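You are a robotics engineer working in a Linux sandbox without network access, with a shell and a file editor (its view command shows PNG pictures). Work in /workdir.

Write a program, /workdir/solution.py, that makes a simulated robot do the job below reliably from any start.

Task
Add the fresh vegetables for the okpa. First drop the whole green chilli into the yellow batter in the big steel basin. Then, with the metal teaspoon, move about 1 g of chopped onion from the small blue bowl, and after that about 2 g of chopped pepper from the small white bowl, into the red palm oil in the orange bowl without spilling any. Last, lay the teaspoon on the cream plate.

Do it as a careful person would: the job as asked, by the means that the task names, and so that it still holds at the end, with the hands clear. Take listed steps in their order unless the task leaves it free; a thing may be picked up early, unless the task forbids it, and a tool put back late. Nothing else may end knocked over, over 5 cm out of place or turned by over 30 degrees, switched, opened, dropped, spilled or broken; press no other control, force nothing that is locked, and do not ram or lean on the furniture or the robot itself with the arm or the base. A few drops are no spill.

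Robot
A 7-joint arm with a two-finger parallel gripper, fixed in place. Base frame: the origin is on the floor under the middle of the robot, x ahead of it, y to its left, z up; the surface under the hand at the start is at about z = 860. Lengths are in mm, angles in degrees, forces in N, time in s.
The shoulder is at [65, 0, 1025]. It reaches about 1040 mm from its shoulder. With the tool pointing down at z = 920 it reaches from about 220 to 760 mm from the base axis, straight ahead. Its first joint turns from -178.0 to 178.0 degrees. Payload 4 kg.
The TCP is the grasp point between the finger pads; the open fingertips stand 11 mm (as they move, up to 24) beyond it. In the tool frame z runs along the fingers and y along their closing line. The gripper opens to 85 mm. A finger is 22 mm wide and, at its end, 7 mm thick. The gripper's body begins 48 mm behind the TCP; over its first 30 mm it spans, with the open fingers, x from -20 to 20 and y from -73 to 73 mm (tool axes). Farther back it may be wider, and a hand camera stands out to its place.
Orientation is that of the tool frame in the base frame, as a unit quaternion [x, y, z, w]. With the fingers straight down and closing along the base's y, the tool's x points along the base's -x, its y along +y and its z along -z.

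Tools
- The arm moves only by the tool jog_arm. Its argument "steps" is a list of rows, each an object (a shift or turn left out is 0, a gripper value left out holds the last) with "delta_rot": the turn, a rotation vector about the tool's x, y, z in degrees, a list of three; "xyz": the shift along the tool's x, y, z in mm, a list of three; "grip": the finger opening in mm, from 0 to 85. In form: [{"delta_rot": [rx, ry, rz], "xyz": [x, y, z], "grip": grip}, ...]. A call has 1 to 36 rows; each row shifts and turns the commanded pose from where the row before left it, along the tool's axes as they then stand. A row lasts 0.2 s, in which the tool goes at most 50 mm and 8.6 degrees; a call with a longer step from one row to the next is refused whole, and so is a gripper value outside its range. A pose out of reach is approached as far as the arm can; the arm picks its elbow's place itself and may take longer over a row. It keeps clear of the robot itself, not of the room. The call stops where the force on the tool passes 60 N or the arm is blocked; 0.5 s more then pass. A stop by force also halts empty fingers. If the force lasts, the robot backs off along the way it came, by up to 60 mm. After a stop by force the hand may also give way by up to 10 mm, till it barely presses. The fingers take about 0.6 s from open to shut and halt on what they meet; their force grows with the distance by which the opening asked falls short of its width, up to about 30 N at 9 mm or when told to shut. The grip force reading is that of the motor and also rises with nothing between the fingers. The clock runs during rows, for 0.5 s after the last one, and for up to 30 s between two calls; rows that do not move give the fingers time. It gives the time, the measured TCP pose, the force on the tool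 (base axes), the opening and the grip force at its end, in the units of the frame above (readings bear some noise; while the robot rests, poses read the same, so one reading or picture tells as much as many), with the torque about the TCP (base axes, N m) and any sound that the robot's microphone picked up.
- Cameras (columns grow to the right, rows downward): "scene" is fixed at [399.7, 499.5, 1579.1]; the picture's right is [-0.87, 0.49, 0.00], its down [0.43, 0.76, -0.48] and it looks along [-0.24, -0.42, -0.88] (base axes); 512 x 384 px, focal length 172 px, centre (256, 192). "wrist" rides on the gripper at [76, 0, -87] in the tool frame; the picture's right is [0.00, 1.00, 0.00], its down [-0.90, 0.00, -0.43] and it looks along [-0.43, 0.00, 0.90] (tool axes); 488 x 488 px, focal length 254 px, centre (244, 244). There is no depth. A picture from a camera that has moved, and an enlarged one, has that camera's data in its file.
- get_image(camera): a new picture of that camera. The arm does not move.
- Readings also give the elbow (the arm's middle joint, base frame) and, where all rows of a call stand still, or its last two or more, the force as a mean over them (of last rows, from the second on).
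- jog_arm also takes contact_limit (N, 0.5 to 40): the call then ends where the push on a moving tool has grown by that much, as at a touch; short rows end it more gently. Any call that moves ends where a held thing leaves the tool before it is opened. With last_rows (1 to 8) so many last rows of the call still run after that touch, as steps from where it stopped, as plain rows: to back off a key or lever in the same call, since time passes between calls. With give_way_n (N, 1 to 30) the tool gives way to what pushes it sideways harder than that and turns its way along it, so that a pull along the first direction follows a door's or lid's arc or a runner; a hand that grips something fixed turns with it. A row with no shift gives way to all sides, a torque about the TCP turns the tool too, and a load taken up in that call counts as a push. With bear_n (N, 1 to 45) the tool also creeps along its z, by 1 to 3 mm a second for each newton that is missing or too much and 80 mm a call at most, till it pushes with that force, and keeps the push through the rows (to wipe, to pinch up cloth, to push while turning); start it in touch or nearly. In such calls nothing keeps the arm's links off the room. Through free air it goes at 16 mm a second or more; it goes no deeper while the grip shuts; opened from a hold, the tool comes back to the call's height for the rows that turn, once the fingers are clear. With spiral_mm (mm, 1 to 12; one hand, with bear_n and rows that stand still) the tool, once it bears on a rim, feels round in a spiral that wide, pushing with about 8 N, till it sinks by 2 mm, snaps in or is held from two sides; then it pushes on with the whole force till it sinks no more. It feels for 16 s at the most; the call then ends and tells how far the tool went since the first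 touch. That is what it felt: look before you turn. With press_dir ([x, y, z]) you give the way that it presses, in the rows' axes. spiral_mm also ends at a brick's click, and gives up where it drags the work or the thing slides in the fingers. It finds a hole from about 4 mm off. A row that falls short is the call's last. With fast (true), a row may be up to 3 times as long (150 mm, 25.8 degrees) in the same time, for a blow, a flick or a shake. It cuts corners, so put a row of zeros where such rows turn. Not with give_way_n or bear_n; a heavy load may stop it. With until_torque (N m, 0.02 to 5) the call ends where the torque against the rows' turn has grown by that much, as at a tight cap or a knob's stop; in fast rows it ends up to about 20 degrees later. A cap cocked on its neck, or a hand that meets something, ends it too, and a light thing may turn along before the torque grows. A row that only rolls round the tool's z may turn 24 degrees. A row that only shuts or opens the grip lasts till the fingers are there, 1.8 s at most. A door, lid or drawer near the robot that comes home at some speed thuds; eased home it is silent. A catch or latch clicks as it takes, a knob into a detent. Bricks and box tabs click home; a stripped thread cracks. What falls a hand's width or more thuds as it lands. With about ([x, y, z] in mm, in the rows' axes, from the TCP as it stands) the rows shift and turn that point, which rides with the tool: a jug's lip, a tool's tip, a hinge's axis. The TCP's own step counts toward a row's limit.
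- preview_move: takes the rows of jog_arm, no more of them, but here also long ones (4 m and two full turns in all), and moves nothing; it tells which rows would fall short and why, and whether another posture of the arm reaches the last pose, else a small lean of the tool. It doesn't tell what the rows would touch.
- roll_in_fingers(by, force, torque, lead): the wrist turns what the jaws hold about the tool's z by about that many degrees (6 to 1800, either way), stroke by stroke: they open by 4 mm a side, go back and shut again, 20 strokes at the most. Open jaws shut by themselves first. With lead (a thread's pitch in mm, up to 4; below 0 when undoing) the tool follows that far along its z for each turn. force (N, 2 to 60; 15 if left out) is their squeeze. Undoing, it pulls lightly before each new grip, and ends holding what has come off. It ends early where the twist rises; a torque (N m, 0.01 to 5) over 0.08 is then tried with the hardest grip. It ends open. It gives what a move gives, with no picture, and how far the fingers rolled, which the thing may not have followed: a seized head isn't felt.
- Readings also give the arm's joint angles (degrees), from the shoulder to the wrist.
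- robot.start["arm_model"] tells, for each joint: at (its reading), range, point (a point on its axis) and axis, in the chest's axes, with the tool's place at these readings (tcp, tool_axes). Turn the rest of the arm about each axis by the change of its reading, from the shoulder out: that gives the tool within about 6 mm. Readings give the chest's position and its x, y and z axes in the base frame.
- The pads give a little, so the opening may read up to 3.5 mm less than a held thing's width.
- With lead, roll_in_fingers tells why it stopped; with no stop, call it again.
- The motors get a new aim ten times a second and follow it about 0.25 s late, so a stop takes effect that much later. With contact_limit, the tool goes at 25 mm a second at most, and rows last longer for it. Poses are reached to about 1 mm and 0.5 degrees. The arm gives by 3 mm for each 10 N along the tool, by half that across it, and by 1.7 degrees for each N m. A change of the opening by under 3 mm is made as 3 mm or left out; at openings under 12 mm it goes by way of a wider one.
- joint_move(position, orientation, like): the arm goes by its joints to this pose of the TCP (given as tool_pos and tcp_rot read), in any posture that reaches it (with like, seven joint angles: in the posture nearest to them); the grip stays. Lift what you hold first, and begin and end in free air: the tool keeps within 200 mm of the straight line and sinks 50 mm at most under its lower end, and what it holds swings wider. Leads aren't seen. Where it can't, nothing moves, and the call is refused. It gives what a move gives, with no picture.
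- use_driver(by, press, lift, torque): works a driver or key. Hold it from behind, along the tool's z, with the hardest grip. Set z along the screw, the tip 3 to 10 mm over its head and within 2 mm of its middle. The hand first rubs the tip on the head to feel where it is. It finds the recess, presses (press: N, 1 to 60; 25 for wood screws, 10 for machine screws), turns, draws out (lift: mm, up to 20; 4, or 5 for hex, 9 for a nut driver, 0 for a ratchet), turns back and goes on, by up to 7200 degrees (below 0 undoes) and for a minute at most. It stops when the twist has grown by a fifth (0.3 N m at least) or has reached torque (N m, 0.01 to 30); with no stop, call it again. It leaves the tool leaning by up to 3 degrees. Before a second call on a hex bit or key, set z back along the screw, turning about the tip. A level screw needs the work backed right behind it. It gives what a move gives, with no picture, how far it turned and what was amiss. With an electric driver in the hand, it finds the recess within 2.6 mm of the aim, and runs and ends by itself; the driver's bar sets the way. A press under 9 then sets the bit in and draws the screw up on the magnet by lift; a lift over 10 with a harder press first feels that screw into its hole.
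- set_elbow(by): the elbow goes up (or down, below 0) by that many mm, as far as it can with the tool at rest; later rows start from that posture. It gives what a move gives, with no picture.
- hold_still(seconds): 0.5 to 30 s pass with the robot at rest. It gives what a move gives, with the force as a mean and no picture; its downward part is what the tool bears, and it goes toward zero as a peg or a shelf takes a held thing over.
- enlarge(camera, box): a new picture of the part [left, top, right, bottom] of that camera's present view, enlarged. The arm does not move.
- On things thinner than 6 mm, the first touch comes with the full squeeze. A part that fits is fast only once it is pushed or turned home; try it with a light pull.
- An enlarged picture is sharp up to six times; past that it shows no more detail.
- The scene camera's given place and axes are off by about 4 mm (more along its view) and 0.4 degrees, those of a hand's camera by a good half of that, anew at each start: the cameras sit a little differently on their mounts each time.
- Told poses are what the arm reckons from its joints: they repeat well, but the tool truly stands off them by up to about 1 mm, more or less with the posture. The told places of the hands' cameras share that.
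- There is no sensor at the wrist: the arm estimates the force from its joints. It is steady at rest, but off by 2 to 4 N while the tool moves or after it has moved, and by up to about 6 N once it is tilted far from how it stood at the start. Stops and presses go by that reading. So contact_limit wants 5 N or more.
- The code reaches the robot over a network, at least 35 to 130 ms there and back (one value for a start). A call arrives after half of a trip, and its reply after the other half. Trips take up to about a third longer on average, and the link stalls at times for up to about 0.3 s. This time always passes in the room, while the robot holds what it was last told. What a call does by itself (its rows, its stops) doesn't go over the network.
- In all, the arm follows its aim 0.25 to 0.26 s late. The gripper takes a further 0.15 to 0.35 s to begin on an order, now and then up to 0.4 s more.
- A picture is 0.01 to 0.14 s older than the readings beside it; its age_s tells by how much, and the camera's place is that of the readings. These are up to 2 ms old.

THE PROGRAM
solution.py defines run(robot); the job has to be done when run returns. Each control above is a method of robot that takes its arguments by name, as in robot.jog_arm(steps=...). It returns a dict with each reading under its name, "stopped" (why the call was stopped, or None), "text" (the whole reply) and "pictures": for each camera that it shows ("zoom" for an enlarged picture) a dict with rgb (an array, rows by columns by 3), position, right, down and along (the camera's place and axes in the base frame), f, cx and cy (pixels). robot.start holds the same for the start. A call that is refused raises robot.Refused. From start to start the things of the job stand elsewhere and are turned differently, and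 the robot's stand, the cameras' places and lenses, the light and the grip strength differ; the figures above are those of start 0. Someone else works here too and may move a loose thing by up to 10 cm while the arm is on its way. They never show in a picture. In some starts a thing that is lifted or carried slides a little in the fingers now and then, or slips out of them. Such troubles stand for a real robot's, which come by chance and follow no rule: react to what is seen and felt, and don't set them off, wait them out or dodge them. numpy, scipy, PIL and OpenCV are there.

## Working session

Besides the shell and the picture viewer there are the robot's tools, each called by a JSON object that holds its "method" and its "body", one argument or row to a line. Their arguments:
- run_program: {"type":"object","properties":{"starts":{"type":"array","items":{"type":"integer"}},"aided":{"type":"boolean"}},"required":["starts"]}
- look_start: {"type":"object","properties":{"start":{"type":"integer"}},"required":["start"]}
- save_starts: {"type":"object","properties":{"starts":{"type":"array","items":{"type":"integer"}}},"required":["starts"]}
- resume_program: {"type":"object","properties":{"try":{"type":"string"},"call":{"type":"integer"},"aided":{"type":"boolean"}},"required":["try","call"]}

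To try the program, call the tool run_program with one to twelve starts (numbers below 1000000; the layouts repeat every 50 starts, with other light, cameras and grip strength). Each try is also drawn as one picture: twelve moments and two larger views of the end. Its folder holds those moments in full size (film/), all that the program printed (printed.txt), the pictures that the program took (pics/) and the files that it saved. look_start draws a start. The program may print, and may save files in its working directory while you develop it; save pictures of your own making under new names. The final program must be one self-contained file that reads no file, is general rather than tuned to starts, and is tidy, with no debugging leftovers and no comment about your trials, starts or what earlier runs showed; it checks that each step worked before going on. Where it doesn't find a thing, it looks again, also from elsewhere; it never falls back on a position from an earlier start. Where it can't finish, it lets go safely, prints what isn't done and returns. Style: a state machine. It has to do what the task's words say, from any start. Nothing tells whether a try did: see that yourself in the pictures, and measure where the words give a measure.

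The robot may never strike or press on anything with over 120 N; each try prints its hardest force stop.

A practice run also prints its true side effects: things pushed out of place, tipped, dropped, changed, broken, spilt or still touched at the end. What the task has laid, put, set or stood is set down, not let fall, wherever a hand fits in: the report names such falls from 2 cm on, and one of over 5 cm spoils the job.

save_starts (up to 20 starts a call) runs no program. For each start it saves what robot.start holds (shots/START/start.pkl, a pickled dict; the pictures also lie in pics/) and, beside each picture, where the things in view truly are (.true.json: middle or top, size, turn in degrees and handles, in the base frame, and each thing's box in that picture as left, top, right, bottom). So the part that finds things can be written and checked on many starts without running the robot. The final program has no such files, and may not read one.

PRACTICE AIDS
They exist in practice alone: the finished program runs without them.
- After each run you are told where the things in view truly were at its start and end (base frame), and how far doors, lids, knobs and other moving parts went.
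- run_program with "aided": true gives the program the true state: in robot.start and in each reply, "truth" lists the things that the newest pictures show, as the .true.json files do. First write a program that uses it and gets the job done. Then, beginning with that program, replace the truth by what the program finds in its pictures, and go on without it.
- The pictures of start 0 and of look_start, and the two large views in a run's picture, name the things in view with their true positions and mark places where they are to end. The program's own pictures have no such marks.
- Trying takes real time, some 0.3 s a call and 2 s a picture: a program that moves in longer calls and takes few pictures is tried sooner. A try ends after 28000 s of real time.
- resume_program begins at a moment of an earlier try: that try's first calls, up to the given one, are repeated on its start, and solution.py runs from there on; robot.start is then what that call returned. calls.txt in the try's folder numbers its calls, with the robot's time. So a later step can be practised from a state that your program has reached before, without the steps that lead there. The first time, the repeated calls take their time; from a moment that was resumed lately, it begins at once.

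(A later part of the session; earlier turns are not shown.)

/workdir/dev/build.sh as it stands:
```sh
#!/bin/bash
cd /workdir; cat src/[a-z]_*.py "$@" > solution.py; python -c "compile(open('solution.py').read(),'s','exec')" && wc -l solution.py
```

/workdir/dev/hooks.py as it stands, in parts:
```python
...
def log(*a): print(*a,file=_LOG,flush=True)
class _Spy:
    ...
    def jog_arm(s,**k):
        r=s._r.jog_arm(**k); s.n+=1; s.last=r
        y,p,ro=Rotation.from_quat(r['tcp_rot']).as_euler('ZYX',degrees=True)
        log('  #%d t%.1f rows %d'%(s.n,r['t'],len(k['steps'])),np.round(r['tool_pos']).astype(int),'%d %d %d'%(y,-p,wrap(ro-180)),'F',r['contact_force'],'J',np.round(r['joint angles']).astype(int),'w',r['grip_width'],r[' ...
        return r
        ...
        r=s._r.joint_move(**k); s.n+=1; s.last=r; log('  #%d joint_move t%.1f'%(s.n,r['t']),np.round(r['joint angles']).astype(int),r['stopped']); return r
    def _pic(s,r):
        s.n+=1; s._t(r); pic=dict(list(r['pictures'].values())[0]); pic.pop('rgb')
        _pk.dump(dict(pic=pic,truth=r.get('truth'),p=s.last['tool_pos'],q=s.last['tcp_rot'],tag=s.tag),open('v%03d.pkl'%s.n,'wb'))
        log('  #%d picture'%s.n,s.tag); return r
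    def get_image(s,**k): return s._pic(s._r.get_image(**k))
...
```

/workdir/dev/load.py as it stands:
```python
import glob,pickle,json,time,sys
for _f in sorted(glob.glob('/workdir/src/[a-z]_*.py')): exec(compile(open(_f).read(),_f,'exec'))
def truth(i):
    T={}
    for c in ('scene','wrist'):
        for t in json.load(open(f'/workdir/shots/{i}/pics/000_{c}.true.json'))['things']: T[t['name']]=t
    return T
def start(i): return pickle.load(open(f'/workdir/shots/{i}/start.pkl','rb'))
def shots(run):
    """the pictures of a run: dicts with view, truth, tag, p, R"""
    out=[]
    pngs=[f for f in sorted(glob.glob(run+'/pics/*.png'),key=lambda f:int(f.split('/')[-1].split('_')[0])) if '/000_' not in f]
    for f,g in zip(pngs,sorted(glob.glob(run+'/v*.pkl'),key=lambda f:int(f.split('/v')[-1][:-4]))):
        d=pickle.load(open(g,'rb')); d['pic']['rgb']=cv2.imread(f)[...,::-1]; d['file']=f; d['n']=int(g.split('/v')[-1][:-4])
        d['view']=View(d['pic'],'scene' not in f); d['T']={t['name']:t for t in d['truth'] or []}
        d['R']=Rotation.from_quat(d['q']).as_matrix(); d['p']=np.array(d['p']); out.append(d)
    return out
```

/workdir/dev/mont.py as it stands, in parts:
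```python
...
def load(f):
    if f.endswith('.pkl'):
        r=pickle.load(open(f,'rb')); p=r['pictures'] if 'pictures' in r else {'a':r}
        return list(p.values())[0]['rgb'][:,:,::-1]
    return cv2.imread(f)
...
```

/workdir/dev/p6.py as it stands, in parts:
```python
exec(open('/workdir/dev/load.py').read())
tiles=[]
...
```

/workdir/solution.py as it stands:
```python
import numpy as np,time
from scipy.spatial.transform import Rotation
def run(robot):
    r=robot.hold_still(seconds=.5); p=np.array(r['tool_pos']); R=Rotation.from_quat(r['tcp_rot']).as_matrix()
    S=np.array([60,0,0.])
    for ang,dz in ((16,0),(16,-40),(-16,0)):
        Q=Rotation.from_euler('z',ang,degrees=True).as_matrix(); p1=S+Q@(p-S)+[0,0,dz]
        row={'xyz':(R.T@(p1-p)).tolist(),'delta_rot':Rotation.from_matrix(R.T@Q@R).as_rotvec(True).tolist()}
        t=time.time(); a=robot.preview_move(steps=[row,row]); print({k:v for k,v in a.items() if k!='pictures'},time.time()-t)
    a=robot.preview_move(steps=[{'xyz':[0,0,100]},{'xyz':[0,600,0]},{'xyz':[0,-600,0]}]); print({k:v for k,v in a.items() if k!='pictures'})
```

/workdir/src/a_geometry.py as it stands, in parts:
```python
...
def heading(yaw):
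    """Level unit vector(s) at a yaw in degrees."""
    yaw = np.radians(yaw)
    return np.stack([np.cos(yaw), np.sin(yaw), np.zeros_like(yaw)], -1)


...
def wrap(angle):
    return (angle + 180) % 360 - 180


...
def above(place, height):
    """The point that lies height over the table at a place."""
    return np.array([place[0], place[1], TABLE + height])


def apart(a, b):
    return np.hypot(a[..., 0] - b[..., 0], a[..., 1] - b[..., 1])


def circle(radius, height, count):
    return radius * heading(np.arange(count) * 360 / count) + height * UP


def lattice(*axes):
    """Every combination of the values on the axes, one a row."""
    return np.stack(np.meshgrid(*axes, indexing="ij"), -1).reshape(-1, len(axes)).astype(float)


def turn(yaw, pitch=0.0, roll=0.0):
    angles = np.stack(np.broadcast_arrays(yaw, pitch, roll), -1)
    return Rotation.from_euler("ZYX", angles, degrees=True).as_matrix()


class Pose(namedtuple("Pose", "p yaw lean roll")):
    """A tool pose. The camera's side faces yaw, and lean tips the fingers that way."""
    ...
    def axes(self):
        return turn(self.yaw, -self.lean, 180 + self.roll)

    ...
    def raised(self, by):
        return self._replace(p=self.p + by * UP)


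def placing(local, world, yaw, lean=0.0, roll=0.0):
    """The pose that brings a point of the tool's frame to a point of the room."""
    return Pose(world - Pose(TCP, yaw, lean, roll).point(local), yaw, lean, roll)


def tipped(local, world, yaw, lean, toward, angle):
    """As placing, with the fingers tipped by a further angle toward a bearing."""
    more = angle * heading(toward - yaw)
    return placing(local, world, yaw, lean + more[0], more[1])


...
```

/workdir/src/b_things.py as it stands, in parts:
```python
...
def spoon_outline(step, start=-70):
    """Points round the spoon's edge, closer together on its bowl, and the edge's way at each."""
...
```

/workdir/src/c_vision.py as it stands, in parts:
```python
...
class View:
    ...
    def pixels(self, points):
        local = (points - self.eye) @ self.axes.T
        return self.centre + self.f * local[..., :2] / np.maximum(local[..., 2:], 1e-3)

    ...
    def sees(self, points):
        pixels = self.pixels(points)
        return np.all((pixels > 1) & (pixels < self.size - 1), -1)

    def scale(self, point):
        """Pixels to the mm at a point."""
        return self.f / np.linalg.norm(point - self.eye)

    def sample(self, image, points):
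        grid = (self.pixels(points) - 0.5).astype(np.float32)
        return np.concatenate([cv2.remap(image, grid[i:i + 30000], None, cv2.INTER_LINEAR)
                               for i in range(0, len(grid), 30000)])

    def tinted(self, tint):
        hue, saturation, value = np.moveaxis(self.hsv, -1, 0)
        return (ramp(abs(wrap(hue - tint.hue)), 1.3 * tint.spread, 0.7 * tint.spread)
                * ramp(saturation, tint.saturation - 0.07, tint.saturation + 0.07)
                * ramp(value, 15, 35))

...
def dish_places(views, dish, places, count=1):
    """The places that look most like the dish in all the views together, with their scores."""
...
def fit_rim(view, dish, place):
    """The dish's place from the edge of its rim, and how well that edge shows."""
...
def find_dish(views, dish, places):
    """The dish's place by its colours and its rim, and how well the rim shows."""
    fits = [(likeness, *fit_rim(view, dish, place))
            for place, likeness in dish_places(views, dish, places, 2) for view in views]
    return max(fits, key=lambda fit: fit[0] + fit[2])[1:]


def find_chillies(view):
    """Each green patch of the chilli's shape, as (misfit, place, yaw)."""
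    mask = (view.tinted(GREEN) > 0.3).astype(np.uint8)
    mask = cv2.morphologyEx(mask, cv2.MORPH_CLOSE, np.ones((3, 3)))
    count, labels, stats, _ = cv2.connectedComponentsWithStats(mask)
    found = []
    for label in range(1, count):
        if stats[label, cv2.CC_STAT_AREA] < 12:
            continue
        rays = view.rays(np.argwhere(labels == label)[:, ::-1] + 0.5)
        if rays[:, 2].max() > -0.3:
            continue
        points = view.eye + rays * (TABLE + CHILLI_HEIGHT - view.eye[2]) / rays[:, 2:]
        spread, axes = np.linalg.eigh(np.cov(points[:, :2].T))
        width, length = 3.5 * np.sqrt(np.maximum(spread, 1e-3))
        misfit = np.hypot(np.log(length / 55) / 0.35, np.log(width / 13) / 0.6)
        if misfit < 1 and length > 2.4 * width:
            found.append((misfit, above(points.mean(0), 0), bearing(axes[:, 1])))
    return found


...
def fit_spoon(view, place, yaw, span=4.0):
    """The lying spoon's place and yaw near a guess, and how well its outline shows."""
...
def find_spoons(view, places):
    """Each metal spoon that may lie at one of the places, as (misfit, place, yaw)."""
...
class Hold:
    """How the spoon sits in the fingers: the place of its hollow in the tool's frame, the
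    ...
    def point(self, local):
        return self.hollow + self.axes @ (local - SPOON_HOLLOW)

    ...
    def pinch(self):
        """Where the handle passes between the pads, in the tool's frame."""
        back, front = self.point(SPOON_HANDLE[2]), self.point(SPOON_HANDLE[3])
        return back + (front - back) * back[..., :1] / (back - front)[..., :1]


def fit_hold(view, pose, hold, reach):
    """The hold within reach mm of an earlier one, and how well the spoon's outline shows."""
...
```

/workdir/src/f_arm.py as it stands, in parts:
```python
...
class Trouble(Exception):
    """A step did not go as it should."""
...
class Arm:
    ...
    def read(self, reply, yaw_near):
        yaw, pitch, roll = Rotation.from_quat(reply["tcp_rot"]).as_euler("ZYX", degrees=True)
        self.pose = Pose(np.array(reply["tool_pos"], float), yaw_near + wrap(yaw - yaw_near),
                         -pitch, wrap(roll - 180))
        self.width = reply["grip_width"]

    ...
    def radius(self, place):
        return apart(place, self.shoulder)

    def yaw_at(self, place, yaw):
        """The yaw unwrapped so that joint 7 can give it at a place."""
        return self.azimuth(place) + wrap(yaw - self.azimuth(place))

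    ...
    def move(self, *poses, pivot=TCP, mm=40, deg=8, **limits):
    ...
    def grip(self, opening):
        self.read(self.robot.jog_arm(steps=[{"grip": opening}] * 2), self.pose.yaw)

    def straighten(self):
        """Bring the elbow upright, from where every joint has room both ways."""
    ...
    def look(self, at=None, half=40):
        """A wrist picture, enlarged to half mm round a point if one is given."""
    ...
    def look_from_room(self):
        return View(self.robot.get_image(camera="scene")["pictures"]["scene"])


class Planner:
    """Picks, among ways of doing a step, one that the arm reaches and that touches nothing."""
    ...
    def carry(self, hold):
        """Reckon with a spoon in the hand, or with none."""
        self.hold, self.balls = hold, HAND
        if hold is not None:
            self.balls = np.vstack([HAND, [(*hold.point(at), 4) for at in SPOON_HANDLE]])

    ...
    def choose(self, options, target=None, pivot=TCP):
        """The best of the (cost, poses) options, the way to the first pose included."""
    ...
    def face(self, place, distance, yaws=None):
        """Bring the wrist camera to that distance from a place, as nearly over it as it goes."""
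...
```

View /workdir/dev/m.png

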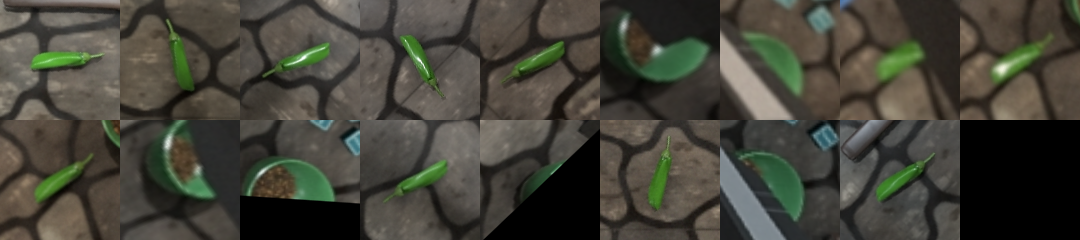

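```bash
cd /workdir && python - <<'E'
def sub(f,a,b):
    s=open(f).read(); assert s.count(a)==1,(f,a,s.count(a)); open(f,'w').write(s.replace(a,b))
sub('src/c_vision.py','''        misfit = np.hypot(np.log(length / 55) / 0.35, np.log(width / 13) / 0.6)
        if misfit < 1 and length > 2.4 * width:
''','''        hue = np.median(view.hsv[labels == label, 0])
        misfit = np.linalg.norm([np.log(length / 61) / 0.35, np.log(width / 16) / 0.7,
                                 (hue - 99) / 25])
        if misfit < 1:
''')
E
cat > src/g_finder.py <<'E'


# ---------------------------------------------------------------- finding things

CLEAR_RIM, CLEAR_SPOON, CLEAR_HOLD = 0.6, 0.55, 0.4


class Finder:
    """Keeps track of where things are, and seeks them when they are not there."""

    def __init__(self, arm, planner):
        self.arm, self.planner = arm, planner
        span = np.arange(-1140, 1141, 12)
        table = lattice(span, span, [TABLE])
        self.table = table[(arm.radius(table) > 150) & (arm.radius(table) < 1020)]
        room = arm.look_from_room()
        self.middle = np.median([arm.azimuth(dish_places([room], dish, self.table)[0][0])
                                 for dish in DISHES])
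        self.views = []
        self.chilli_place = self.spoon_place = None

    def near(self, place, distance):
        return self.table[apart(self.table, place) < distance]

    def views_of(self, places, distance):
        """Pictures from over those of the places that the arm gets to."""
        arm, views = self.arm, []
        twist = 90 * np.sign(arm.pose.yaw - arm.azimuth(arm.pose.p))
        for place in places:
            try:
                self.planner.face(place, distance, [arm.azimuth(place) + twist])
            except Trouble:
                continue
            views.append(arm.look())
        return views

    def survey(self, offset=0):
        """Go over the whole table and note where the dishes stand."""
        arm = self.arm
        stops = self.middle + offset + np.array([-48, -16, 16, 48])
        if arm.azimuth(arm.pose.p) > self.middle:
            stops = stops[::-1]
        self.views = self.views_of([above(arm.shoulder + (520 + 4 * offset) * heading(stop), 0)
                                    for stop in stops], 470)
        self.views.append(arm.look_from_room())
        for dish in DISHES:
            self.planner.dishes[dish] = find_dish(self.views, dish, self.table)[0]
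        return self.views

    def outlooks(self, place):
        """Sets of pictures, from ever further afield, in which to seek a thing last seen there."""
        if place is None:
            yield self.views
        else:
            side = 90 * heading(self.arm.azimuth(place) + 90)
            yield self.views_of([place - side, place + side], 400)
        yield self.survey()
        yield self.survey(16)

    def guesses(self, found):
        """The few best of the finds, one to a place, that the arm can get at."""
        kept = []
        for misfit, place, yaw in sorted(found, key=lambda find: find[0]):
            if self.arm.radius(place) < 900 and all(apart(place, at) > 30 for at, _ in kept):
                kept.append((place, yaw))
        return kept[:3]

    def dish_is_there(self, dish, view):
        """Whether the picture shows the dish about where it stood; its place is then updated."""
        place, quality = fit_rim(view, dish, self.planner.dishes[dish])
        if quality > CLEAR_RIM:
            self.planner.dishes[dish] = place
        return quality > CLEAR_RIM

    def seek_dish(self, dish):
        for views in self.outlooks(self.planner.dishes[dish]):
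            place, quality = find_dish(views + [self.arm.look_from_room()], dish, self.table)
            if quality > CLEAR_RIM:
                self.planner.dishes[dish] = place
                return
        raise Trouble(f"the {dish.name} was not found")

    def chilli(self):
        """The chilli's place and yaw, seen from close by."""
        for views in self.outlooks(self.chilli_place):
            for guess, yaw in self.guesses(sum((find_chillies(view) for view in views), [])):
                along = self.arm.yaw_at(guess, yaw), self.arm.yaw_at(guess, yaw + 180)
                self.planner.face(guess, 280, along)
                found = [find for find in find_chillies(self.arm.look()) if find[0] < 0.7]
                for place, yaw in self.guesses(found):
                    self.chilli_place = place
                    return place, yaw
        raise Trouble("the chilli was not found")

    def spoon_from(self, place, yaw, camera_yaw):
        """The spoon's place and yaw in a close picture, or None if it does not lie there."""
        self.planner.face(place + 7 * UP, 235, [camera_yaw])
        place, yaw, quality = fit_spoon(self.arm.look(place + 7 * UP, 90), place, yaw, 10)
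        return (place, yaw) if quality > CLEAR_SPOON else None

    def spoon(self):
        """The spoon's place and yaw. Seeing it from two sides also shows how the camera sits."""
        arm = self.arm
        within = self.table[arm.radius(self.table) < 760]
        for views in self.outlooks(self.spoon_place):
            for place, yaw in self.guesses(sum((find_spoons(view, within) for view in views), [])):
                yaw = arm.yaw_at(place, yaw)
                across = self.spoon_from(place, yaw, yaw - 90 * np.sign(yaw - arm.azimuth(place)))
                if across is None:
                    continue
                self.spoon_place, first_axes = across[0], arm.pose.axes
                along = self.spoon_from(*across, yaw)
                if along is None:
                    break
                error = np.linalg.solve((first_axes - arm.pose.axes)[:2, :2],
                                        (along[0] - across[0])[:2])
                if np.linalg.norm(error) > 9:
                    error[:] = 0
                arm.camera_error[:2] += error
                self.spoon_place = above(along[0] + arm.pose.axes[:, :2] @ error, 0)
                return self.spoon_place, along[1]
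        raise Trouble("the teaspoon was not found")
E
cat > src/h_job.py <<'E'


# ---------------------------------------------------------------- the job

Portion = namedtuple("Portion", "name source grams piece_grams")
PORTIONS = (Portion("onion", BLUE_BOWL, 1.0, 0.145), Portion("pepper", WHITE_BOWL, 2.0, 0.112))

# The way of the spoon's tip through a small bowl: place from its middle, height and pitch.
STROKE = np.array([(-20, 6, 52), (-10, 6, 48), (0, 6, 44), (10, 6, 41), (20, 6, 38),
                   (28, 6.5, 34), (33, 9, 31), (37, 12, 28), (41, 17, 25), (44, 23, 21),
                   (46, 30, 17)], float)
STROKE_END = ((46, 40, 12), (44, 52, 5), (40, 70, -5), (25, 95, -12), (22, 125, -30))
CARRY_PITCH = -14
HEEL = np.array([-11.0, 0, 24])
GRASP_AT, GRASP_LEAN = -18, 12

State = Enum("State", "SURVEY PICK_CHILLI DROP_CHILLI PICK_SPOON SCOOP COUNT POUR PUT_BACK "
                      "REGRIP LAY_SPOON CHECK GIVE_UP END")


class Job:
    """The state machine. Each state does one step, checks it and names the state to follow."""

    def __init__(self, robot):
        self.arm = Arm(robot)
        self.planner = Planner(self.arm)
        self.finder = Finder(self.arm, self.planner)
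        self.counter = PieceCounter()
        self.chilli_added = self.spoon_laid = False
        self.portions = list(PORTIONS)
        self.added = Counter()
        self.load = 0.0
        self.tracks = []
        self.troubles = Counter()

    def run(self):
        state = State.SURVEY
        while state is not State.END:
            try:
                state = getattr(self, state.name.lower())()
            except Trouble as trouble:
                print(f"{state.name}: {trouble}")
                state = self.recover(state)
        self.report()

    # ---- the chilli

    def survey(self):
        self.arm.straighten()
        self.finder.survey()
        return State.PICK_CHILLI

    def pick_chilli(self):
        arm = self.arm
        arm.grip(38)
        place, yaw = self.finder.chilli()
        options = []
        for skew, side, angle in lattice((-30, -15, 0, 15, 30), (0, 180), range(0, 36, 5)):
            pose = tipped(FINGERTIP, place, arm.yaw_at(place, yaw + side + skew), 0,
                          arm.azimuth(place), angle)
            lift = 1.5 + abs(pose.axes[2, :2]) @ (11, 25)
            cost = lift + abs(skew) / 8 + angle / 10 + abs(pose.yaw - arm.pose.yaw) / 200
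            options.append((cost, [pose.raised(130), pose.raised(lift + 20), pose.raised(lift)]))
        over, near, down = self.planner.choose(options, place)
        self.planner.go(over)
        arm.move(near)
        arm.move(down, contact_limit=15)
        arm.grip(0)
        if arm.width < 8:
            raise Trouble("the fingers missed the chilli")
        arm.move(down.raised(140), mm=25)
        return State.DROP_CHILLI

    def drop_chilli(self):
        arm = self.arm
        self.planner.face(self.planner.dishes[BASIN] + 60 * UP, 330)
        if not self.finder.dish_is_there(BASIN, arm.look()):
            self.finder.seek_dish(BASIN)
        middle = self.planner.dishes[BASIN]
        azimuth, level = arm.azimuth(middle), BASIN.fill[1]
        options = []
        for twist, angle, short in lattice(range(-150, 151, 30), range(0, 46, 5), (0, 25, 50)):
            spot = above(middle - short * heading(azimuth), level + 22)
            pose = tipped(FINGERTIP, spot, azimuth + twist, 0, azimuth, angle)
            cost = angle / 8 + short / 15 + abs(pose.yaw - arm.pose.yaw) / 60
            options.append((cost, [pose.raised(80), pose]))
        over, down = self.planner.choose(options, middle)
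        self.planner.go(over)
        view = arm.look()
        batter = down.point(FINGERTIP) + circle(45, -22, 24)
        batter = batter[view.sees(batter)]
        if arm.width < 8 or view.sample(view.tinted(YELLOW), batter[None]).mean() < 0.6:
            raise Trouble("the chilli is not over the batter")
        arm.move(down, mm=25)
        arm.grip(38)
        self.chilli_added = True
        arm.move(over)
        return State.PICK_SPOON

    # ---- the spoon in the hand

    def spoon_pose(self, place, yaw, along, height, pitch):
        """The pose that has the spoon's tip along from a place and at a height, pitched down."""
        hold = self.planner.hold
        return placing(hold.tip, above(place + along * heading(yaw), height), yaw,
                       hold.lean - pitch)

    def check_hold(self, view):
        """Follow the spoon in the fingers, where it may have slid."""
        if self.arm.width < 3:
            raise Trouble("the teaspoon has left the fingers")
        hold, quality = fit_hold(view, self.arm.pose, self.planner.hold, 6)
        if quality < CLEAR_HOLD + 0.15:
            hold, quality = fit_hold(self.arm.look(), self.arm.pose, self.planner.hold, 30)
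        if quality < CLEAR_HOLD:
            raise Trouble("the teaspoon does not show in the fingers")
        slid = np.linalg.norm(hold.tip - self.planner.hold.tip) > 4
        self.planner.carry(hold)
        return slid

    def look_at_spoon(self):
        return self.arm.look(self.arm.pose.point(self.planner.hold.hollow), 38)

    def pick_spoon(self):
        arm = self.arm
        self.planner.carry(None)
        self.load = 0.0
        arm.grip(26)
        place, yaw = self.finder.spoon()
        down = placing(HEEL, above(place + GRASP_AT * heading(yaw), 0.7), yaw, GRASP_LEAN)
        arm.move(down.raised(60), down.raised(15))
        arm.move(down, contact_limit=15)
        arm.grip(0)
        if not 4 < arm.width < 11:
            raise Trouble("the fingers missed the teaspoon's handle")
        hollow = (place + turn(yaw) @ SPOON_HOLLOW - arm.pose.p) @ arm.pose.axes
        self.planner.carry(Hold([hollow[0], 0, hollow[2], arm.pose.lean, 0]))
        self.check_hold(self.look_at_spoon())
        arm.move(down.raised(120), mm=25)
        return self.next_errand()

    def next_errand(self):
        if not self.portions:
            return State.LAY_SPOON
        return State.SCOOP

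    # ---- the portions

    @property
    def wanted(self):
        """How many pieces of the present portion are still to go."""
        portion = self.portions[0]
        return portion.grams / portion.piece_grams - self.added[portion.name]

    def hover(self, dish, poses):
        """Go to the first of the poses. Tells whether dish and spoon are still as planned."""
        before = self.planner.dishes[dish]
        self.planner.go(poses[0], 30)
        view = self.arm.look()
        slid = self.check_hold(view)
        if not self.finder.dish_is_there(dish, view):
            self.finder.seek_dish(dish)
            return False
        return not slid and apart(self.planner.dishes[dish], before) < 10

    def stroke(self, yaw, start):
        place = self.planner.dishes[self.portions[0].source]
        height, pitch = (np.interp(start + 4, STROKE[:, 0], column) for column in STROKE.T[1:])
        marks = [(10, 85, 0), (start - 8, 58, pitch + 12), (start - 8, 24, pitch + 10),
                 (start + 2, height, pitch + 4), *STROKE[STROKE[:, 0] > start + 4], *STROKE_END]
        return [self.spoon_pose(place, yaw, *mark) for mark in marks]

    def scoop(self):
        arm, source = self.arm, self.portions[0].source
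        start = 28 - 2.4 * np.clip(self.wanted, 2, 7)
        place = self.planner.dishes[source]
        options = [(sum(3 * np.exp(-(wrap(yaw - track) / 35) ** 2) for track in self.tracks[-6:])
                    + abs(yaw - arm.pose.yaw) / 400, self.stroke(yaw, start))
                   for yaw in arm.azimuth(place) + np.arange(-160, 161, 10)]
        poses = self.planner.choose(options, place, self.planner.hold.tip)
        if not self.hover(source, poses):
            return State.SCOOP
        poses, tip = self.stroke(poses[0].yaw, start), self.planner.hold.tip
        arm.move(*poses[1:3], pivot=tip)
        self.tracks.append(poses[0].yaw)
        arm.move(*poses[3:-2], pivot=tip, mm=7, deg=4)
        arm.move(*poses[-2:], pivot=tip, mm=15, deg=5)
        return State.COUNT

    def pieces_on_spoon(self):
        view = self.look_at_spoon()
        if self.check_hold(view):
            view = self.look_at_spoon()
        return self.counter.count(view, self.arm.pose, self.planner.hold)

    def count(self):
        arm = self.arm
        counts = [self.pieces_on_spoon()]
        place = self.planner.dishes[self.portions[0].source]
        arm.move(self.spoon_pose(place, arm.pose.yaw, 22, 125, CARRY_PITCH),
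                 pivot=self.planner.hold.tip, deg=5)
        counts.append(self.pieces_on_spoon())
        self.load = np.mean(counts)
        if self.load < 0.5:
            return State.SCOOP
        return State.POUR if self.load < self.wanted + 1.2 else State.PUT_BACK

    def tip_out(self, dish):
        """Tip the load into the dish. Tells whether that was done."""
        arm, place = self.arm, self.planner.dishes[dish]

        def way(yaw, last_height):
            marks = ((15, 115, CARRY_PITCH), (5, 80, 0), (-5, 42, 30), (-8, 42, 48),
                     (-8, last_height, 76), (0, 90, 40), (15, 115, 0))
            return [self.spoon_pose(self.planner.dishes[dish], yaw, *mark) for mark in marks]

        options = [(abs(yaw - arm.pose.yaw) / 150 + height / 10, way(yaw, height))
                   for yaw, height in lattice(arm.azimuth(place) + np.arange(-160, 161, 10),
                                              (48, 56, 64, 72))]
        poses = self.planner.choose(options, place, self.planner.hold.tip)
        if not self.hover(dish, poses):
            return False
        tip = self.planner.hold.tip
        poses = way(poses[0].yaw, poses[4].point(tip)[2] - TABLE)
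        arm.move(*poses[1:5], pivot=tip, mm=15, deg=5)
        arm.move(*poses[5:], pivot=tip)
        return True

    def pour(self):
        if not self.tip_out(OIL_BOWL):
            return State.POUR
        self.counter.stub = 0
        left = self.pieces_on_spoon()
        self.counter.stub = 6
        self.added[self.portions[0].name] += self.load - left
        self.load = left
        if left > 0.5:
            return State.POUR
        if self.wanted < 1.1:
            self.portions.pop(0)
            self.tracks = []
        return self.next_errand()

    def put_back(self):
        if not self.tip_out(self.portions[0].source):
            return State.PUT_BACK
        self.load = 0.0
        return self.next_errand()

    # ---- the end

    def lay_spoon(self):
        arm, place = self.arm, self.planner.dishes[PLATE]

        def way(yaw):
            down = self.spoon_pose(self.planner.dishes[PLATE], yaw, SPOON_TIP[0], 23.5, 0)
            return [down.raised(110), down.raised(15), down]

        options = [(abs(yaw - arm.pose.yaw) / 150, way(yaw))
                   for yaw in arm.azimuth(place) + np.arange(-160, 161, 10)]
        poses = self.planner.choose(options, place)
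        if not self.hover(PLATE, poses):
            return State.LAY_SPOON
        over, near, down = way(poses[0].yaw)
        arm.move(near, mm=25)
        arm.move(down, mm=4)
        arm.grip(20)
        self.planner.carry(None)
        arm.move(down.raised(30), mm=10)
        arm.move(over)
        return State.CHECK

    def check(self):
        self.planner.face(self.planner.dishes[PLATE], 260)
        self.arm.look()
        self.spoon_laid = True
        return State.END

    def give_up(self):
        return State.END

    def recover(self, state):
        self.troubles[state] += 1
        if self.troubles[state] > 3 or state is State.GIVE_UP:
            return State.GIVE_UP
        arm = self.arm
        spoon_held = self.planner.hold is not None and arm.width > 3
        chilli_held = state is State.DROP_CHILLI and arm.width > 8
        try:
            if not spoon_held and not chilli_held:
                arm.grip(max(arm.width + 15, 26))
            if arm.pose.p[2] < TABLE + 150:
                arm.move(arm.pose._replace(p=above(arm.pose.p, 160)), mm=20)
        except Trouble:
            pass
        if spoon_held:
            return {State.SCOOP: State.COUNT, State.PICK_SPOON: self.next_errand()}.get(state, state)
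        if chilli_held or state is State.SURVEY:
            return state
        return State.PICK_SPOON if self.chilli_added else State.PICK_CHILLI

    def report(self):
        print(self.chilli_added, dict(self.added), self.spoon_laid)


def run(robot):
    Job(robot).run()
E
cat > src/d_counter.py <<'E'


class PieceCounter:
    stub = 6

    def count(self, view, pose, hold):
        return self.stub
E
cat > dev/trace.py <<'E'
_Job=Job
def _wrapfn(name,fmt):
    f=globals()[name]
    def g(*a,**k):
        r=f(*a,**k); log('    '+name,fmt(r,a)); return r
    globals()[name]=g
def _holdfmt(r,a):
    h,q=r; t=SPY.truth.get('teaspoon'); pose=a[1]; o=pose.point(h.point(np.array([0,0,7.])))
    ax=pose.axes@h.axes
    return '%s q%.2f pinch %s | est %s pitch %.0f | true %s'%(np.round(h.values,1),q,np.round(h.pinch[1:],1),np.round(o),np.degrees(np.arcsin(-ax[2,0])),t and (t['centre'],t['tilt']))
_wrapfn('fit_hold',_holdfmt)
_dit=Finder.dish_is_there
def _dit2(s,dish,view):
    p,q=fit_rim(view,dish,s.planner.dishes[dish]); t=SPY.truth.get(dish.name)
    log('    rim',dish.name,'%.2f'%q,t and np.round(p-t['centre'],1)[:2]); return _dit(s,dish,view)
Finder.dish_is_there=_dit2
for _s in State:
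    _n=_s.name.lower()
    if hasattr(Job,_n):
        def _mk(n,f):
            def g(s):
                log(n.upper(),'cam',np.round(s.arm.camera_error,1),'load %.1f'%s.load,dict(s.added)); SPY.tag=n; return f(s)
            return g
        setattr(Job,_n,_mk(_n,getattr(Job,_n)))
def run(robot):
    global SPY
    SPY=_Spy(robot); np.set_printoptions(suppress=True); Job(SPY).run()
E
python - <<'E'
s=open('/workdir/dev/hooks.py').read()
s=s.replace("    def _pic(s,r):","    def preview_move(s,**k):\n        r=s._r.preview_move(**k); s.n+=1\n        if 'would fall short' in r: log('  #%d preview short'%s.n)\n        return r\n    def _pic(s,r):")
s=s.replace("""'F',r['contact_force'],'J',np.round(r['joint angles']).astype(int),'w'""","""'F',np.round(r['contact_force']).astype(int),'w'""").replace("        log('  #%d picture'%s.n,s.tag); return r","        log('  #%d picture'%s.n); return r")
open('/workdir/dev/hooks.py','w').write(s)
E
dev/build.sh dev/hooks.py dev/trace.py
```

```text
1112 solution.py
```

{"method": "run_program", "body": {
  "starts": [3],
  "aided": true
}}

```text
start 3: the program ran to its end; ended at 164 s after 121 calls; force stops 0; side effects: teaspoon is still touched; picture: runs/023_start3/film.png
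truly, at the start (base frame, mm): chilli pepper middle [305.0, 367.0, 866.0], turned -62.0 degrees; steel basin middle [672.0, 491.0, 910.0], turned -45.0 degrees; teaspoon middle [515.0, 8.0, 867.0], turned -125.0 degrees; blue bowl middle [262.0, 533.0, 884.0], turned 135.0 degrees; orange bowl middle [594.0, 184.0, 893.0], turned -45.0 degrees; white bowl middle [421.0, 289.0, 884.0], turned 43.0 degrees; cream plate middle [677.0, -109.0, 879.0], turned 150.0 degrees
truly, at the end (base frame, mm): steel basin middle [672.0, 491.0, 910.0], turned -45.0 degrees; teaspoon middle [567.0, 233.0, 1001.0], turned -62.0 degrees; blue bowl middle [262.0, 533.0, 884.0], turned 135.0 degrees; orange bowl middle [594.0, 184.0, 893.0], turned -45.0 degrees; white bowl middle [422.0, 286.0, 884.0], turned 43.0 degrees; cream plate middle [677.0, -109.0, 879.0], turned 150.0 degrees; aluminium kettle middle [872.0, 204.0, 986.0], turned 116.0 degrees; kettle lid middle [890.0, 167.0, 1004.0], turned 116.0 degrees
truly, parts that move: top counter drawer slides from 0 (shut) to 475 (open) mm: 0 at the start, 0 to 0 on the way, 0 at the end; second counter drawer slides from 0 (shut) to 475 (open) mm: 0 at the start, 0 to 0 on the way, 0 at the end; left counter cupboard door turns from 0 (shut) to 108 (open) degrees: 0 at the start, 0 to 0 on the way, 0 at the end
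SCOOP: no clear way was found
LAY_SPOON: no clear way was found
LAY_SPOON: no clear way was found
LAY_SPOON: no clear way was found
LAY_SPOON: no clear way was found
True {'onion': np.float64(6.0), 'pepper': np.float64(18.0)} False
```

View /workdir/runs/023_start3/film.png

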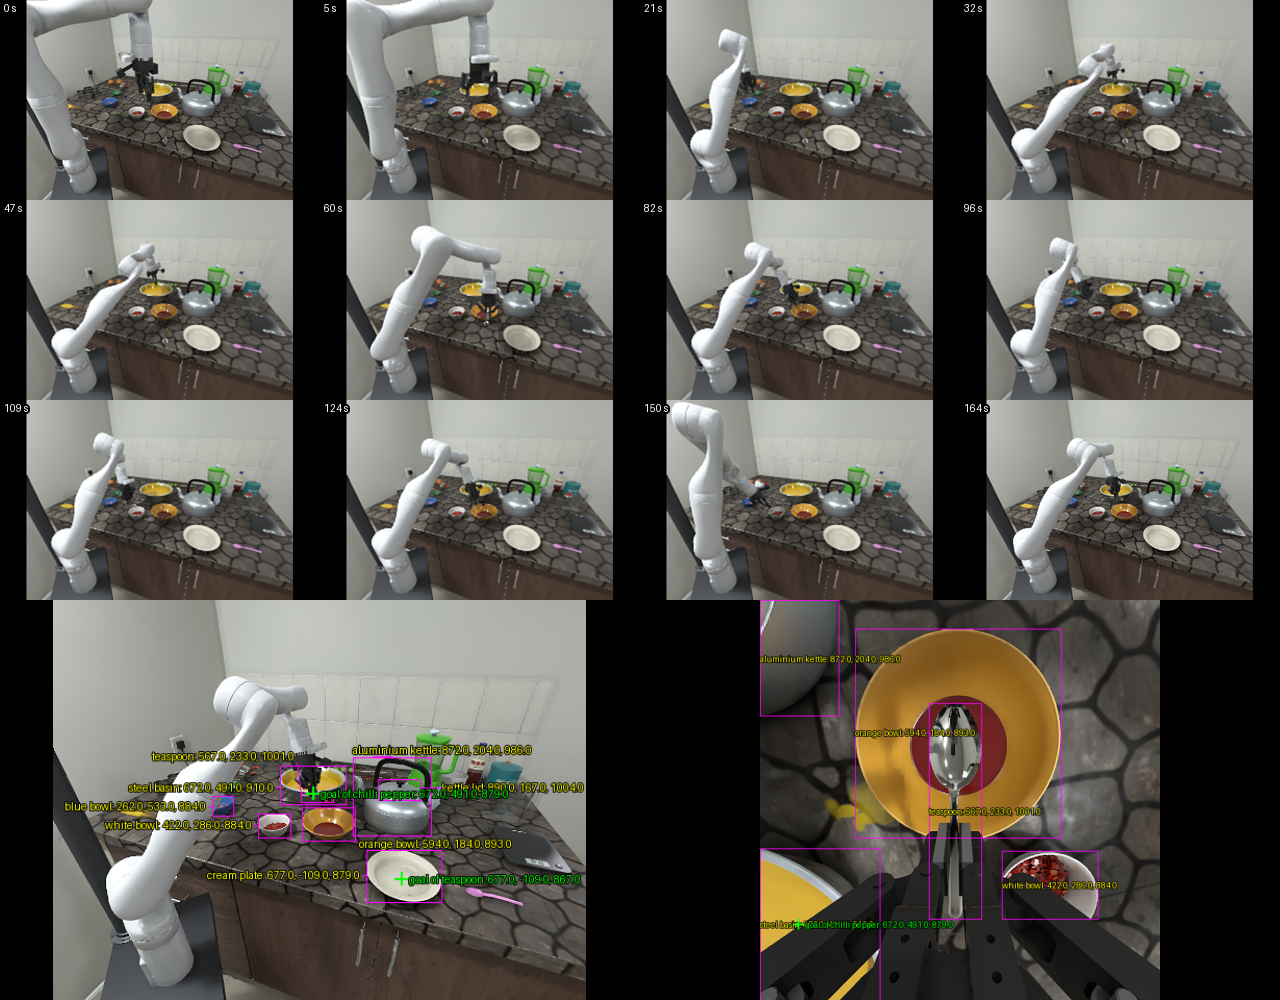

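```bash
cd /workdir && grep -v "rows\|picture" runs/023_start3/log.txt | cut -c1-190; wc -l src/*; sed -n '/PICK_CHILLI/,/PICK_SPOON/p' runs/023_start3/log.txt
```

```text
SURVEY cam [0. 0. 0.] load 0.0 {}
  #2 joint_move t5.2 [ -7  10   3  69   0 101 -90] None
PICK_CHILLI cam [0. 0. 0.] load 0.0 {}
DROP_CHILLI cam [0. 0. 0.] load 0.0 {}
    rim steel basin 0.94 [ 0.7 -0.6]
PICK_SPOON cam [0. 0. 0.] load 0.0 {}
    fit_hold [56.4 -2.4 28.3 15.6 -1.8] q0.61 pinch [-4.2 13.9] | est [519.   1. 871.] pitch 4 | true ([518.0, 6.0, 867.0], 2)
SCOOP cam [3. 2. 0.] load 0.0 {}
    fit_hold [58.9 -0.8 28.7 13.4 -0.6] q0.65 pinch [-1.4 16.2] | est [214. 560. 945.] pitch -2 | true ([209.0, 562.0, 942.0], 4)
    rim blue bowl 0.89 [ 3.1 -1.5]
COUNT cam [3. 2. 0.] load 0.0 {}
    fit_hold [57.9 -0.7 30.3 16.2 -1.6] q0.55 pinch [-2.4 15. ] | est [232. 553. 951.] pitch -27 | true ([228.0, 553.0, 947.0], 31)
    fit_hold [59.  -1.1 28.8 17.8 -0.4] q0.54 pinch [-1.5 11.7] | est [227. 556. 972.] pitch -12 | true ([223.0, 558.0, 965.0], 19)
    fit_hold [59.4 -1.  28.1 19.3 -0.2] q0.59 pinch [-1.3  9.3] | est [226. 556. 974.] pitch -11 | true ([223.0, 558.0, 965.0], 19)
POUR cam [3. 2. 0.] load 6.0 {}
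    fit_hold [58.2 -2.1 26.6 18.5 -0.3] q0.71 pinch [-2.5  8.8] | est [569. 232. 959.] pitch -15 | true ([567.0, 233.0, 950.0], 22)
    rim orange bowl 0.91 [ 2.8 -1.6]
    fit_hold [58.5 -2.7 28.1 10.9 -0.7] q0.69 pinch [-3.4 18.2] | est [572. 230. 968.] pitch -8 | true ([568.0, 233.0, 967.0], 7)
SCOOP cam [3. 2. 0.] load 0.0 {'onion': np.float64(6.0)}
    fit_hold [58.8 -1.7 28.7 19.9 -1.1] q0.60 pinch [-2.9  9.3] | est [395. 341. 952.] pitch 9 | true ([390.0, 345.0, 944.0], 2)
    rim white bowl 0.94 [ 3.6 -3.1]
SCOOP cam [3. 2. 0.] load 0.0 {'onion': np.float64(6.0)}
COUNT cam [3. 2. 0.] load 0.0 {'onion': np.float64(6.0)}
    fit_hold [58.8 -2.1 29.3 16.7 -0.3] q0.59 pinch [-2.5 13.3] | est [ 394.  341. 1005.] pitch 6 | true ([390.0, 345.0, 1001.0], 2)
    fit_hold [58.4 -1.9 29.2 11.7 -0.4] q0.60 pinch [-2.3 18.5] | est [404. 326. 965.] pitch -19 | true ([400.0, 330.0, 963.0], 19)
POUR cam [3. 2. 0.] load 6.0 {'onion': np.float64(6.0)}
    fit_hold [58.8 -2.  26.1 14.4 -0.1] q0.73 pinch [-2.1 12.6] | est [571. 230. 964.] pitch -11 | true ([568.0, 232.0, 957.0], 14)
    rim orange bowl 0.95 [ 2.7 -2.6]
    fit_hold [58.5 -2.3 28.  12.9 -0.4] q0.68 pinch [-2.7 16.1] | est [572. 229. 972.] pitch -2 | true ([568.0, 233.0, 969.0], 4)
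SCOOP cam [3. 2. 0.] load 0.0 {'onion': np.float64(6.0), 'pepper': np.float64(6.0)}
    fit_hold [59.1 -1.9 26.8 21.8 -0.1] q0.61 pinch [-2.   5.3] | est [396. 339. 954.] pitch 9 | true ([392.0, 344.0, 943.0], 2)
    rim white bowl 0.93 [ 3.5 -2.8]
COUNT cam [3. 2. 0.] load 0.0 {'onion': np.float64(6.0), 'pepper': np.float64(6.0)}
    fit_hold [58.4 -1.8 30.  14.4 -0.4] q0.53 pinch [-2.3 16.5] | est [408. 316. 943.] pitch -37 | true ([406.0, 317.0, 938.0], 40)
    fit_hold [58.  -1.9 30.1  9.5 -1.3] q0.61 pinch [-3.3 21.7] | est [410. 314. 939.] pitch -42 | true ([406.0, 317.0, 938.0], 40)
    fit_hold [59.  -1.7 29.2 13.5 -0.5] q0.48 pinch [-2.2 16.6] | est [403. 327. 974.] pitch -10 | true ([400.0, 331.0, 971.0], 12)
    fit_hold [58.7 -1.7 28.3 10.5 -0.5] q0.52 pinch [-2.3 18.8] | est [404. 327. 972.] pitch -13 | true ([400.0, 331.0, 970.0], 12)
POUR cam [3. 2. 0.] load 6.0 {'onion': np.float64(6.0), 'pepper': np.float64(6.0)}
    fit_hold [58.9 -1.7 27.4 11.9 -0.7] q0.64 pinch [-2.4 16.5] | est [571. 227. 961.] pitch -13 | true ([567.0, 230.0, 957.0], 13)
    rim orange bowl 0.95 [ 2.4 -2.5]
    fit_hold [57.8 -1.9 28.4  7.9 -0.5] q0.68 pinch [-2.4 21.6] | est [570. 231. 972.] pitch -4 | true ([566.0, 234.0, 973.0], 1)
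SCOOP cam [3. 2. 0.] load 0.0 {'onion': np.float64(6.0), 'pepper': np.float64(12.0)}
    fit_hold [57.5 -1.4 38.7 19.8  0.8] q0.54 pinch [-0.5 19.7] | est [365. 287. 945.] pitch 12 | true ([360.0, 287.0, 948.0], 4)
    fit_hold [57.3 -1.9 39.7 20.4  2.4] q0.54 pinch [ 0.6 20.1] | est [365. 286. 944.] pitch 13 | true ([360.0, 287.0, 948.0], 4)
    rim white bowl 0.92 [ 3.2 -1. ]
SCOOP cam [3. 2. 0.] load 0.0 {'onion': np.float64(6.0), 'pepper': np.float64(12.0)}
    fit_hold [57.2 -0.6 33.8 20.3  2.7] q0.55 pinch [ 2.2 14.3] | est [365. 273. 951.] pitch -0 | true ([360.0, 275.0, 948.0], 9)
    rim white bowl 0.92 [ 3.2 -1.2]
SCOOP cam [3. 2. 0.] load 0.0 {'onion': np.float64(6.0), 'pepper': np.float64(12.0)}
    fit_hold [56.9 -0.6 33.8 20.6  2.8] q0.54 pinch [ 2.3 14. ] | est [366. 273. 945.] pitch 0 | true ([362.0, 275.0, 942.0], 9)
    fit_hold [57.1 -0.5 33.8 19.5  2.7] q0.53 pinch [ 2.3 15.2] | est [367. 273. 944.] pitch -1 | true ([362.0, 275.0, 942.0], 9)
    rim white bowl 0.92 [ 3.2 -0.8]
COUNT cam [3. 2. 0.] load 0.0 {'onion': np.float64(6.0), 'pepper': np.float64(12.0)}
    fit_hold [57.8  0.5 29.8 10.1 -0.7] q0.55 pinch [-0.2 20.8] | est [389. 278. 947.] pitch -39 | true ([384.0, 278.0, 945.0], 38)
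    fit_hold [55.9 -0.  33.7 20.7  0.6] q0.59 pinch [ 0.6 14.1] | est [386. 277. 950.] pitch -29 | true ([384.0, 278.0, 945.0], 38)
    fit_hold [58.1  0.6 29.  13.5 -0.6] q0.50 pinch [-0.  16.4] | est [381. 279. 968.] pitch -21 | true ([378.0, 279.0, 965.0], 23)
    fit_hold [55.9 -0.3 34.1 21.1  0.3] q0.56 pinch [ 0.1 14. ] | est [380. 279. 969.] pitch -14 | true ([378.0, 279.0, 965.0], 23)
POUR cam [3. 2. 0.] load 6.0 {'onion': np.float64(6.0), 'pepper': np.float64(12.0)}
    fit_hold [58.  -1.6 26.7 15.3 -0.5] q0.79 pinch [-2.1 12.3] | est [572. 229. 961.] pitch -20 | true ([570.0, 230.0, 954.0], 23)
    rim orange bowl 0.93 [ 2.4 -2.3]
POUR cam [3. 2. 0.] load 6.0 {'onion': np.float64(6.0), 'pepper': np.float64(12.0)}
    fit_hold [59.  -1.9 26.3 15.3 -0.4] q0.75 pinch [-2.3 11.8] | est [571. 229. 960.] pitch -14 | true ([569.0, 231.0, 952.0], 18)
    rim orange bowl 0.95 [ 2.6 -2.5]
    fit_hold [58.8 -2.  28.5 12.  -0.7] q0.68 pinch [-2.7 17.5] | est [571. 230. 971.] pitch -4 | true ([567.0, 233.0, 969.0], 4)
LAY_SPOON cam [3. 2. 0.] load 0.0 {'onion': np.float64(6.0), 'pepper': np.float64(18.0)}
LAY_SPOON cam [3. 2. 0.] load 0.0 {'onion': np.float64(6.0), 'pepper': np.float64(18.0)}
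LAY_SPOON cam [3. 2. 0.] load 0.0 {'onion': np.float64(6.0), 'pepper': np.float64(18.0)}
LAY_SPOON cam [3. 2. 0.] load 0.0 {'onion': np.float64(6.0), 'pepper': np.float64(18.0)}
GIVE_UP cam [3. 2. 0.] load 0.0 {'onion': np.float64(6.0), 'pepper': np.float64(18.0)}
   94 src/a_geometry.py
   44 src/b_things.py
  279 src/c_vision.py
    7 src/d_counter.py
  203 src/f_arm.py
  122 src/g_finder.py
  307 src/h_job.py
 1056 total
PICK_CHILLI cam [0. 0. 0.] load 0.0 {}
  #16 t18.2 rows 2 [  22  468 1227] -1 12 8 F [ 1 -1 -1] w 37.5  
  #18 t20.8 rows 9 [ 276  420 1039] -61 12 0 F [0 0 0] w 37.5  
  #19 picture
  #21 t22.1 rows 2 [ 306  371 1014] -62 0 0 F [ 0 -1 -1] w 37.5  
  #22 t23.3 rows 3 [306 372 905] -62 0 0 F [-1  0  0] w 37.5  
  #23 t24.7 rows 1 [305 371 885] -62 0 0 F [ 1 -1 -2] w 37.5  
  #24 t26.1 rows 2 [306 372 886] -62 0 0 F [ 1 -1 -1] w 13.5  
  #25 t27.9 rows 6 [ 306  372 1026] -62 0 0 F [ 0  0 -1] w 13.5  
DROP_CHILLI cam [0. 0. 0.] load 0.0 {}
  #27 t30.2 rows 8 [ 572  463 1132] -21 19 13 F [ 0 -1 -1] w 13.5  
  #28 picture
    rim steel basin 0.94 [ 0.7 -0.6]
  #30 t32.0 rows 4 [ 665  484 1030] -21 12 21 F [ 0 -1  0] w 13.5  
  #31 picture
  #32 t33.5 rows 4 [665 484 949] -21 12 21 F [ 1 -1  1] w 13.5  
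  #33 t34.9 rows 2 [665 484 949] -21 12 21 F [ 1 -1  1] w 38.1  
  #34 t36.2 rows 2 [ 665  485 1029] -21 12 21 F [-1 -2  0] w 38.1  
PICK_SPOON cam [0. 0. 0.] load 0.0 {}
```

```bash
cd /workdir && cat > dev/h1.py <<'E'
exec(open('/workdir/dev/load.py').read())
S=shots(sys.argv[1]); tiles=[]
for d in S:
    if d['tag'] in ('survey','pick_chilli','drop_chilli'): continue
    v=d['view']; y,p,r=Rotation.from_quat(d['q']).as_euler('ZYX',degrees=True); pose=Pose(d['p'],y,-p,wrap(r-180))
    t=d['T'].get('teaspoon')
    if not t or np.linalg.norm(t['centre']-d['p'])>40: continue
    h,q=fit_hold(v,pose,Hold([56,0,28,12,0]),6)
    h0=Hold(np.r_[h.values[:2],27.5,12,0])
    c=pose.point(h0.hollow); G=(lattice(np.linspace(30,-40,350),np.linspace(-20,20,200),[0])@(pose.axes@h0.axes).T*1+c)
    # plain crop
    uv=v.pixels(c); s=v.scale(c); M=np.array([[5.5/s,0,100-uv[0]*5.5/s+2.75/s-0.5],[0,5.5/s,160-uv[1]*5.5/s+2.75/s-0.5]])
    im=cv2.warpAffine(v.rgb[...,::-1],M,(200,380),flags=cv2.INTER_CUBIC)
    P=spoon_outline(3,0)[0]; px=(v.pixels(pose.p+np.array([h.point(x) for x in P])@pose.axes.T)-uv)*5.5/s+(100,160)-0.5
    for a in px: cv2.circle(im,tuple(np.rint(a).astype(int)),1,(0,255,0),-1)
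    cv2.putText(im,'%d q%.2f z%.0f L%.0f'%(d['n'],q,h.values[2],h.lean),(2,12),0,0.45,(0,255,255)); tiles.append(im)
    print(d['n'],d['tag'],np.round(h.values,1),round(q,2),'yaw %d lean %d'%(y,-p),'centre in tool',np.round((t['centre']-d['p'])@d['R'],1),t['tilt'])
tiles=tiles[:4]+tiles[-10:]
while len(tiles)%7: tiles.append(tiles[0]*0)
cv2.imwrite('dev/m.png',np.vstack([np.hstack(tiles[i:i+7]) for i in range(0,len(tiles),7)]))
E
python dev/h1.py runs/023_start3
```

```text
45 pick_spoon [53.3 -4.5 28.7 14.3 -1.8] 0.61 yaw -124 lean 11 centre in tool [ 6.7 -0.1 21.3] 2
49 scoop [55.8 -2.8 28.9 13.4 -0.3] 0.65 yaw -30 lean 15 centre in tool [ 6.8 -0.7 21. ] 4
53 count [55.  -2.7 30.2 16.4 -1.5] 0.55 yaw -31 lean 43 centre in tool [ 6.7 -0.1 20. ] 31
55 count [56.  -3.1 28.8 17.9 -0.4] 0.53 yaw -31 lean 30 centre in tool [ 6.9 -0.8 20.2] 19
56 count [56.6 -3.  27.6 20.6 -0.2] 0.59 yaw -31 lean 30 centre in tool [ 6.9 -0.8 20.2] 19
59 pour [55.1 -4.1 26.8 17.8 -0.4] 0.7 yaw -61 lean 33 centre in tool [ 6.1 -0.9 20.3] 22
62 pour [55.6 -4.7 28.1 10.5 -0.7] 0.69 yaw -60 lean 18 centre in tool [ 7.4 -1.3 20.5] 7
65 scoop [56.3 -3.9 28.1 18.1 -0.1] 0.6 yaw -61 lean 11 centre in tool [ 6.9 -0.5 21.3] 2
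67 count [55.8 -4.1 29.2 16.9 -0.4] 0.59 yaw -61 lean 10 centre in tool [ 6.8 -0.8 20.7] 2
69 count [55.4 -3.9 29.2 11.6 -0.4] 0.6 yaw -61 lean 30 centre in tool [ 6.3 -0.1 20.5] 19
72 pour [56.  -4.  25.9 15.5 -0.2] 0.73 yaw -60 lean 25 centre in tool [ 6.7 -0.7 20.8] 14
75 pour [55.5 -4.2 28.1 13.1 -0.4] 0.67 yaw -60 lean 14 centre in tool [ 6.2 -1.4 20.9] 4
78 scoop [56.3 -3.9 26.7 22.2 -0.1] 0.6 yaw -61 lean 12 centre in tool [ 6.2 -0.6 20.8] 2
82 count [54.2 -3.7 31.7 24.5 -1.1] 0.48 yaw -61 lean 51 centre in tool [ 7.3 -0.6 21.2] 40
83 count [55.1 -3.9 30.   9.1 -1.3] 0.61 yaw -61 lean 51 centre in tool [ 7.3 -0.6 21.2] 40
85 count [54.9 -3.4 30.5 25.6 -1.3] 0.44 yaw -61 lean 23 centre in tool [ 7.2 -0.8 20.5] 12
86 count [53.8 -5.  35.9 21.5 -0. ] 0.49 yaw -61 lean 23 centre in tool [ 6.8 -0.8 21.5] 12
89 pour [56.3 -3.7 27.1 15.1 -0.4] 0.63 yaw -61 lean 24 centre in tool [ 7.  -0.2 21.3] 13
92 pour [55.2 -3.9 28.2 12.1 -0.4] 0.67 yaw -61 lean 12 centre in tool [ 6.4 -0.3 21.5] 1
95 scoop [57.3 -1.6 28.4 19.3 -1.1] 0.57 yaw -1 lean 7 centre in tool [ 7.6 -0.6 20.8] 4
96 scoop [57.5 -1.7 28.6 19.2 -1.1] 0.58 yaw -1 lean 7 centre in tool [ 7.6 -0.6 20.8] 4
99 scoop [55.9 -1.4 26.9 14.3 -0.1] 0.59 yaw 8 lean 20 centre in tool [ 6.8 -1.3 20.9] 9
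102 scoop [55.5 -1.4 27.2 15.2 -0.3] 0.59 yaw 8 lean 20 centre in tool [ 7.3 -0.5 20.4] 9
103 scoop [56.  -1.2 26.9 10.6 -0.9] 0.58 yaw 8 lean 20 centre in tool [ 7.3 -0.5 20.4] 9
107 count [54.9 -1.5 29.3  9.4 -0.5] 0.55 yaw 7 lean 49 centre in tool [ 6.5 -0.6 20.8] 38
108 count [55.2 -1.3 28.5 13.8 -1. ] 0.62 yaw 7 lean 49 centre in tool [ 6.5 -0.6 20.8] 38
110 count [54.8 -1.2 29.7 16.2 -1.1] 0.5 yaw 7 lean 34 centre in tool [ 7.3 -0.6 20.8] 23
111 count [54.8 -1.  28.5 17.  -2.3] 0.58 yaw 7 lean 34 centre in tool [ 7.3 -0.6 20.8] 23
114 pour [55.  -3.6 26.8 15.  -0.4] 0.79 yaw -61 lean 35 centre in tool [ 6.4 -0.6 21.4] 23
117 pour [55.9 -3.9 26.5 14.4 -0.3] 0.75 yaw -61 lean 29 centre in tool [ 6.5 -1.2 21.2] 18
120 pour [55.9 -3.9 28.5 12.4 -0.6] 0.68 yaw -61 lean 15 centre in tool [ 7.  -0.4 20.9] 4
```

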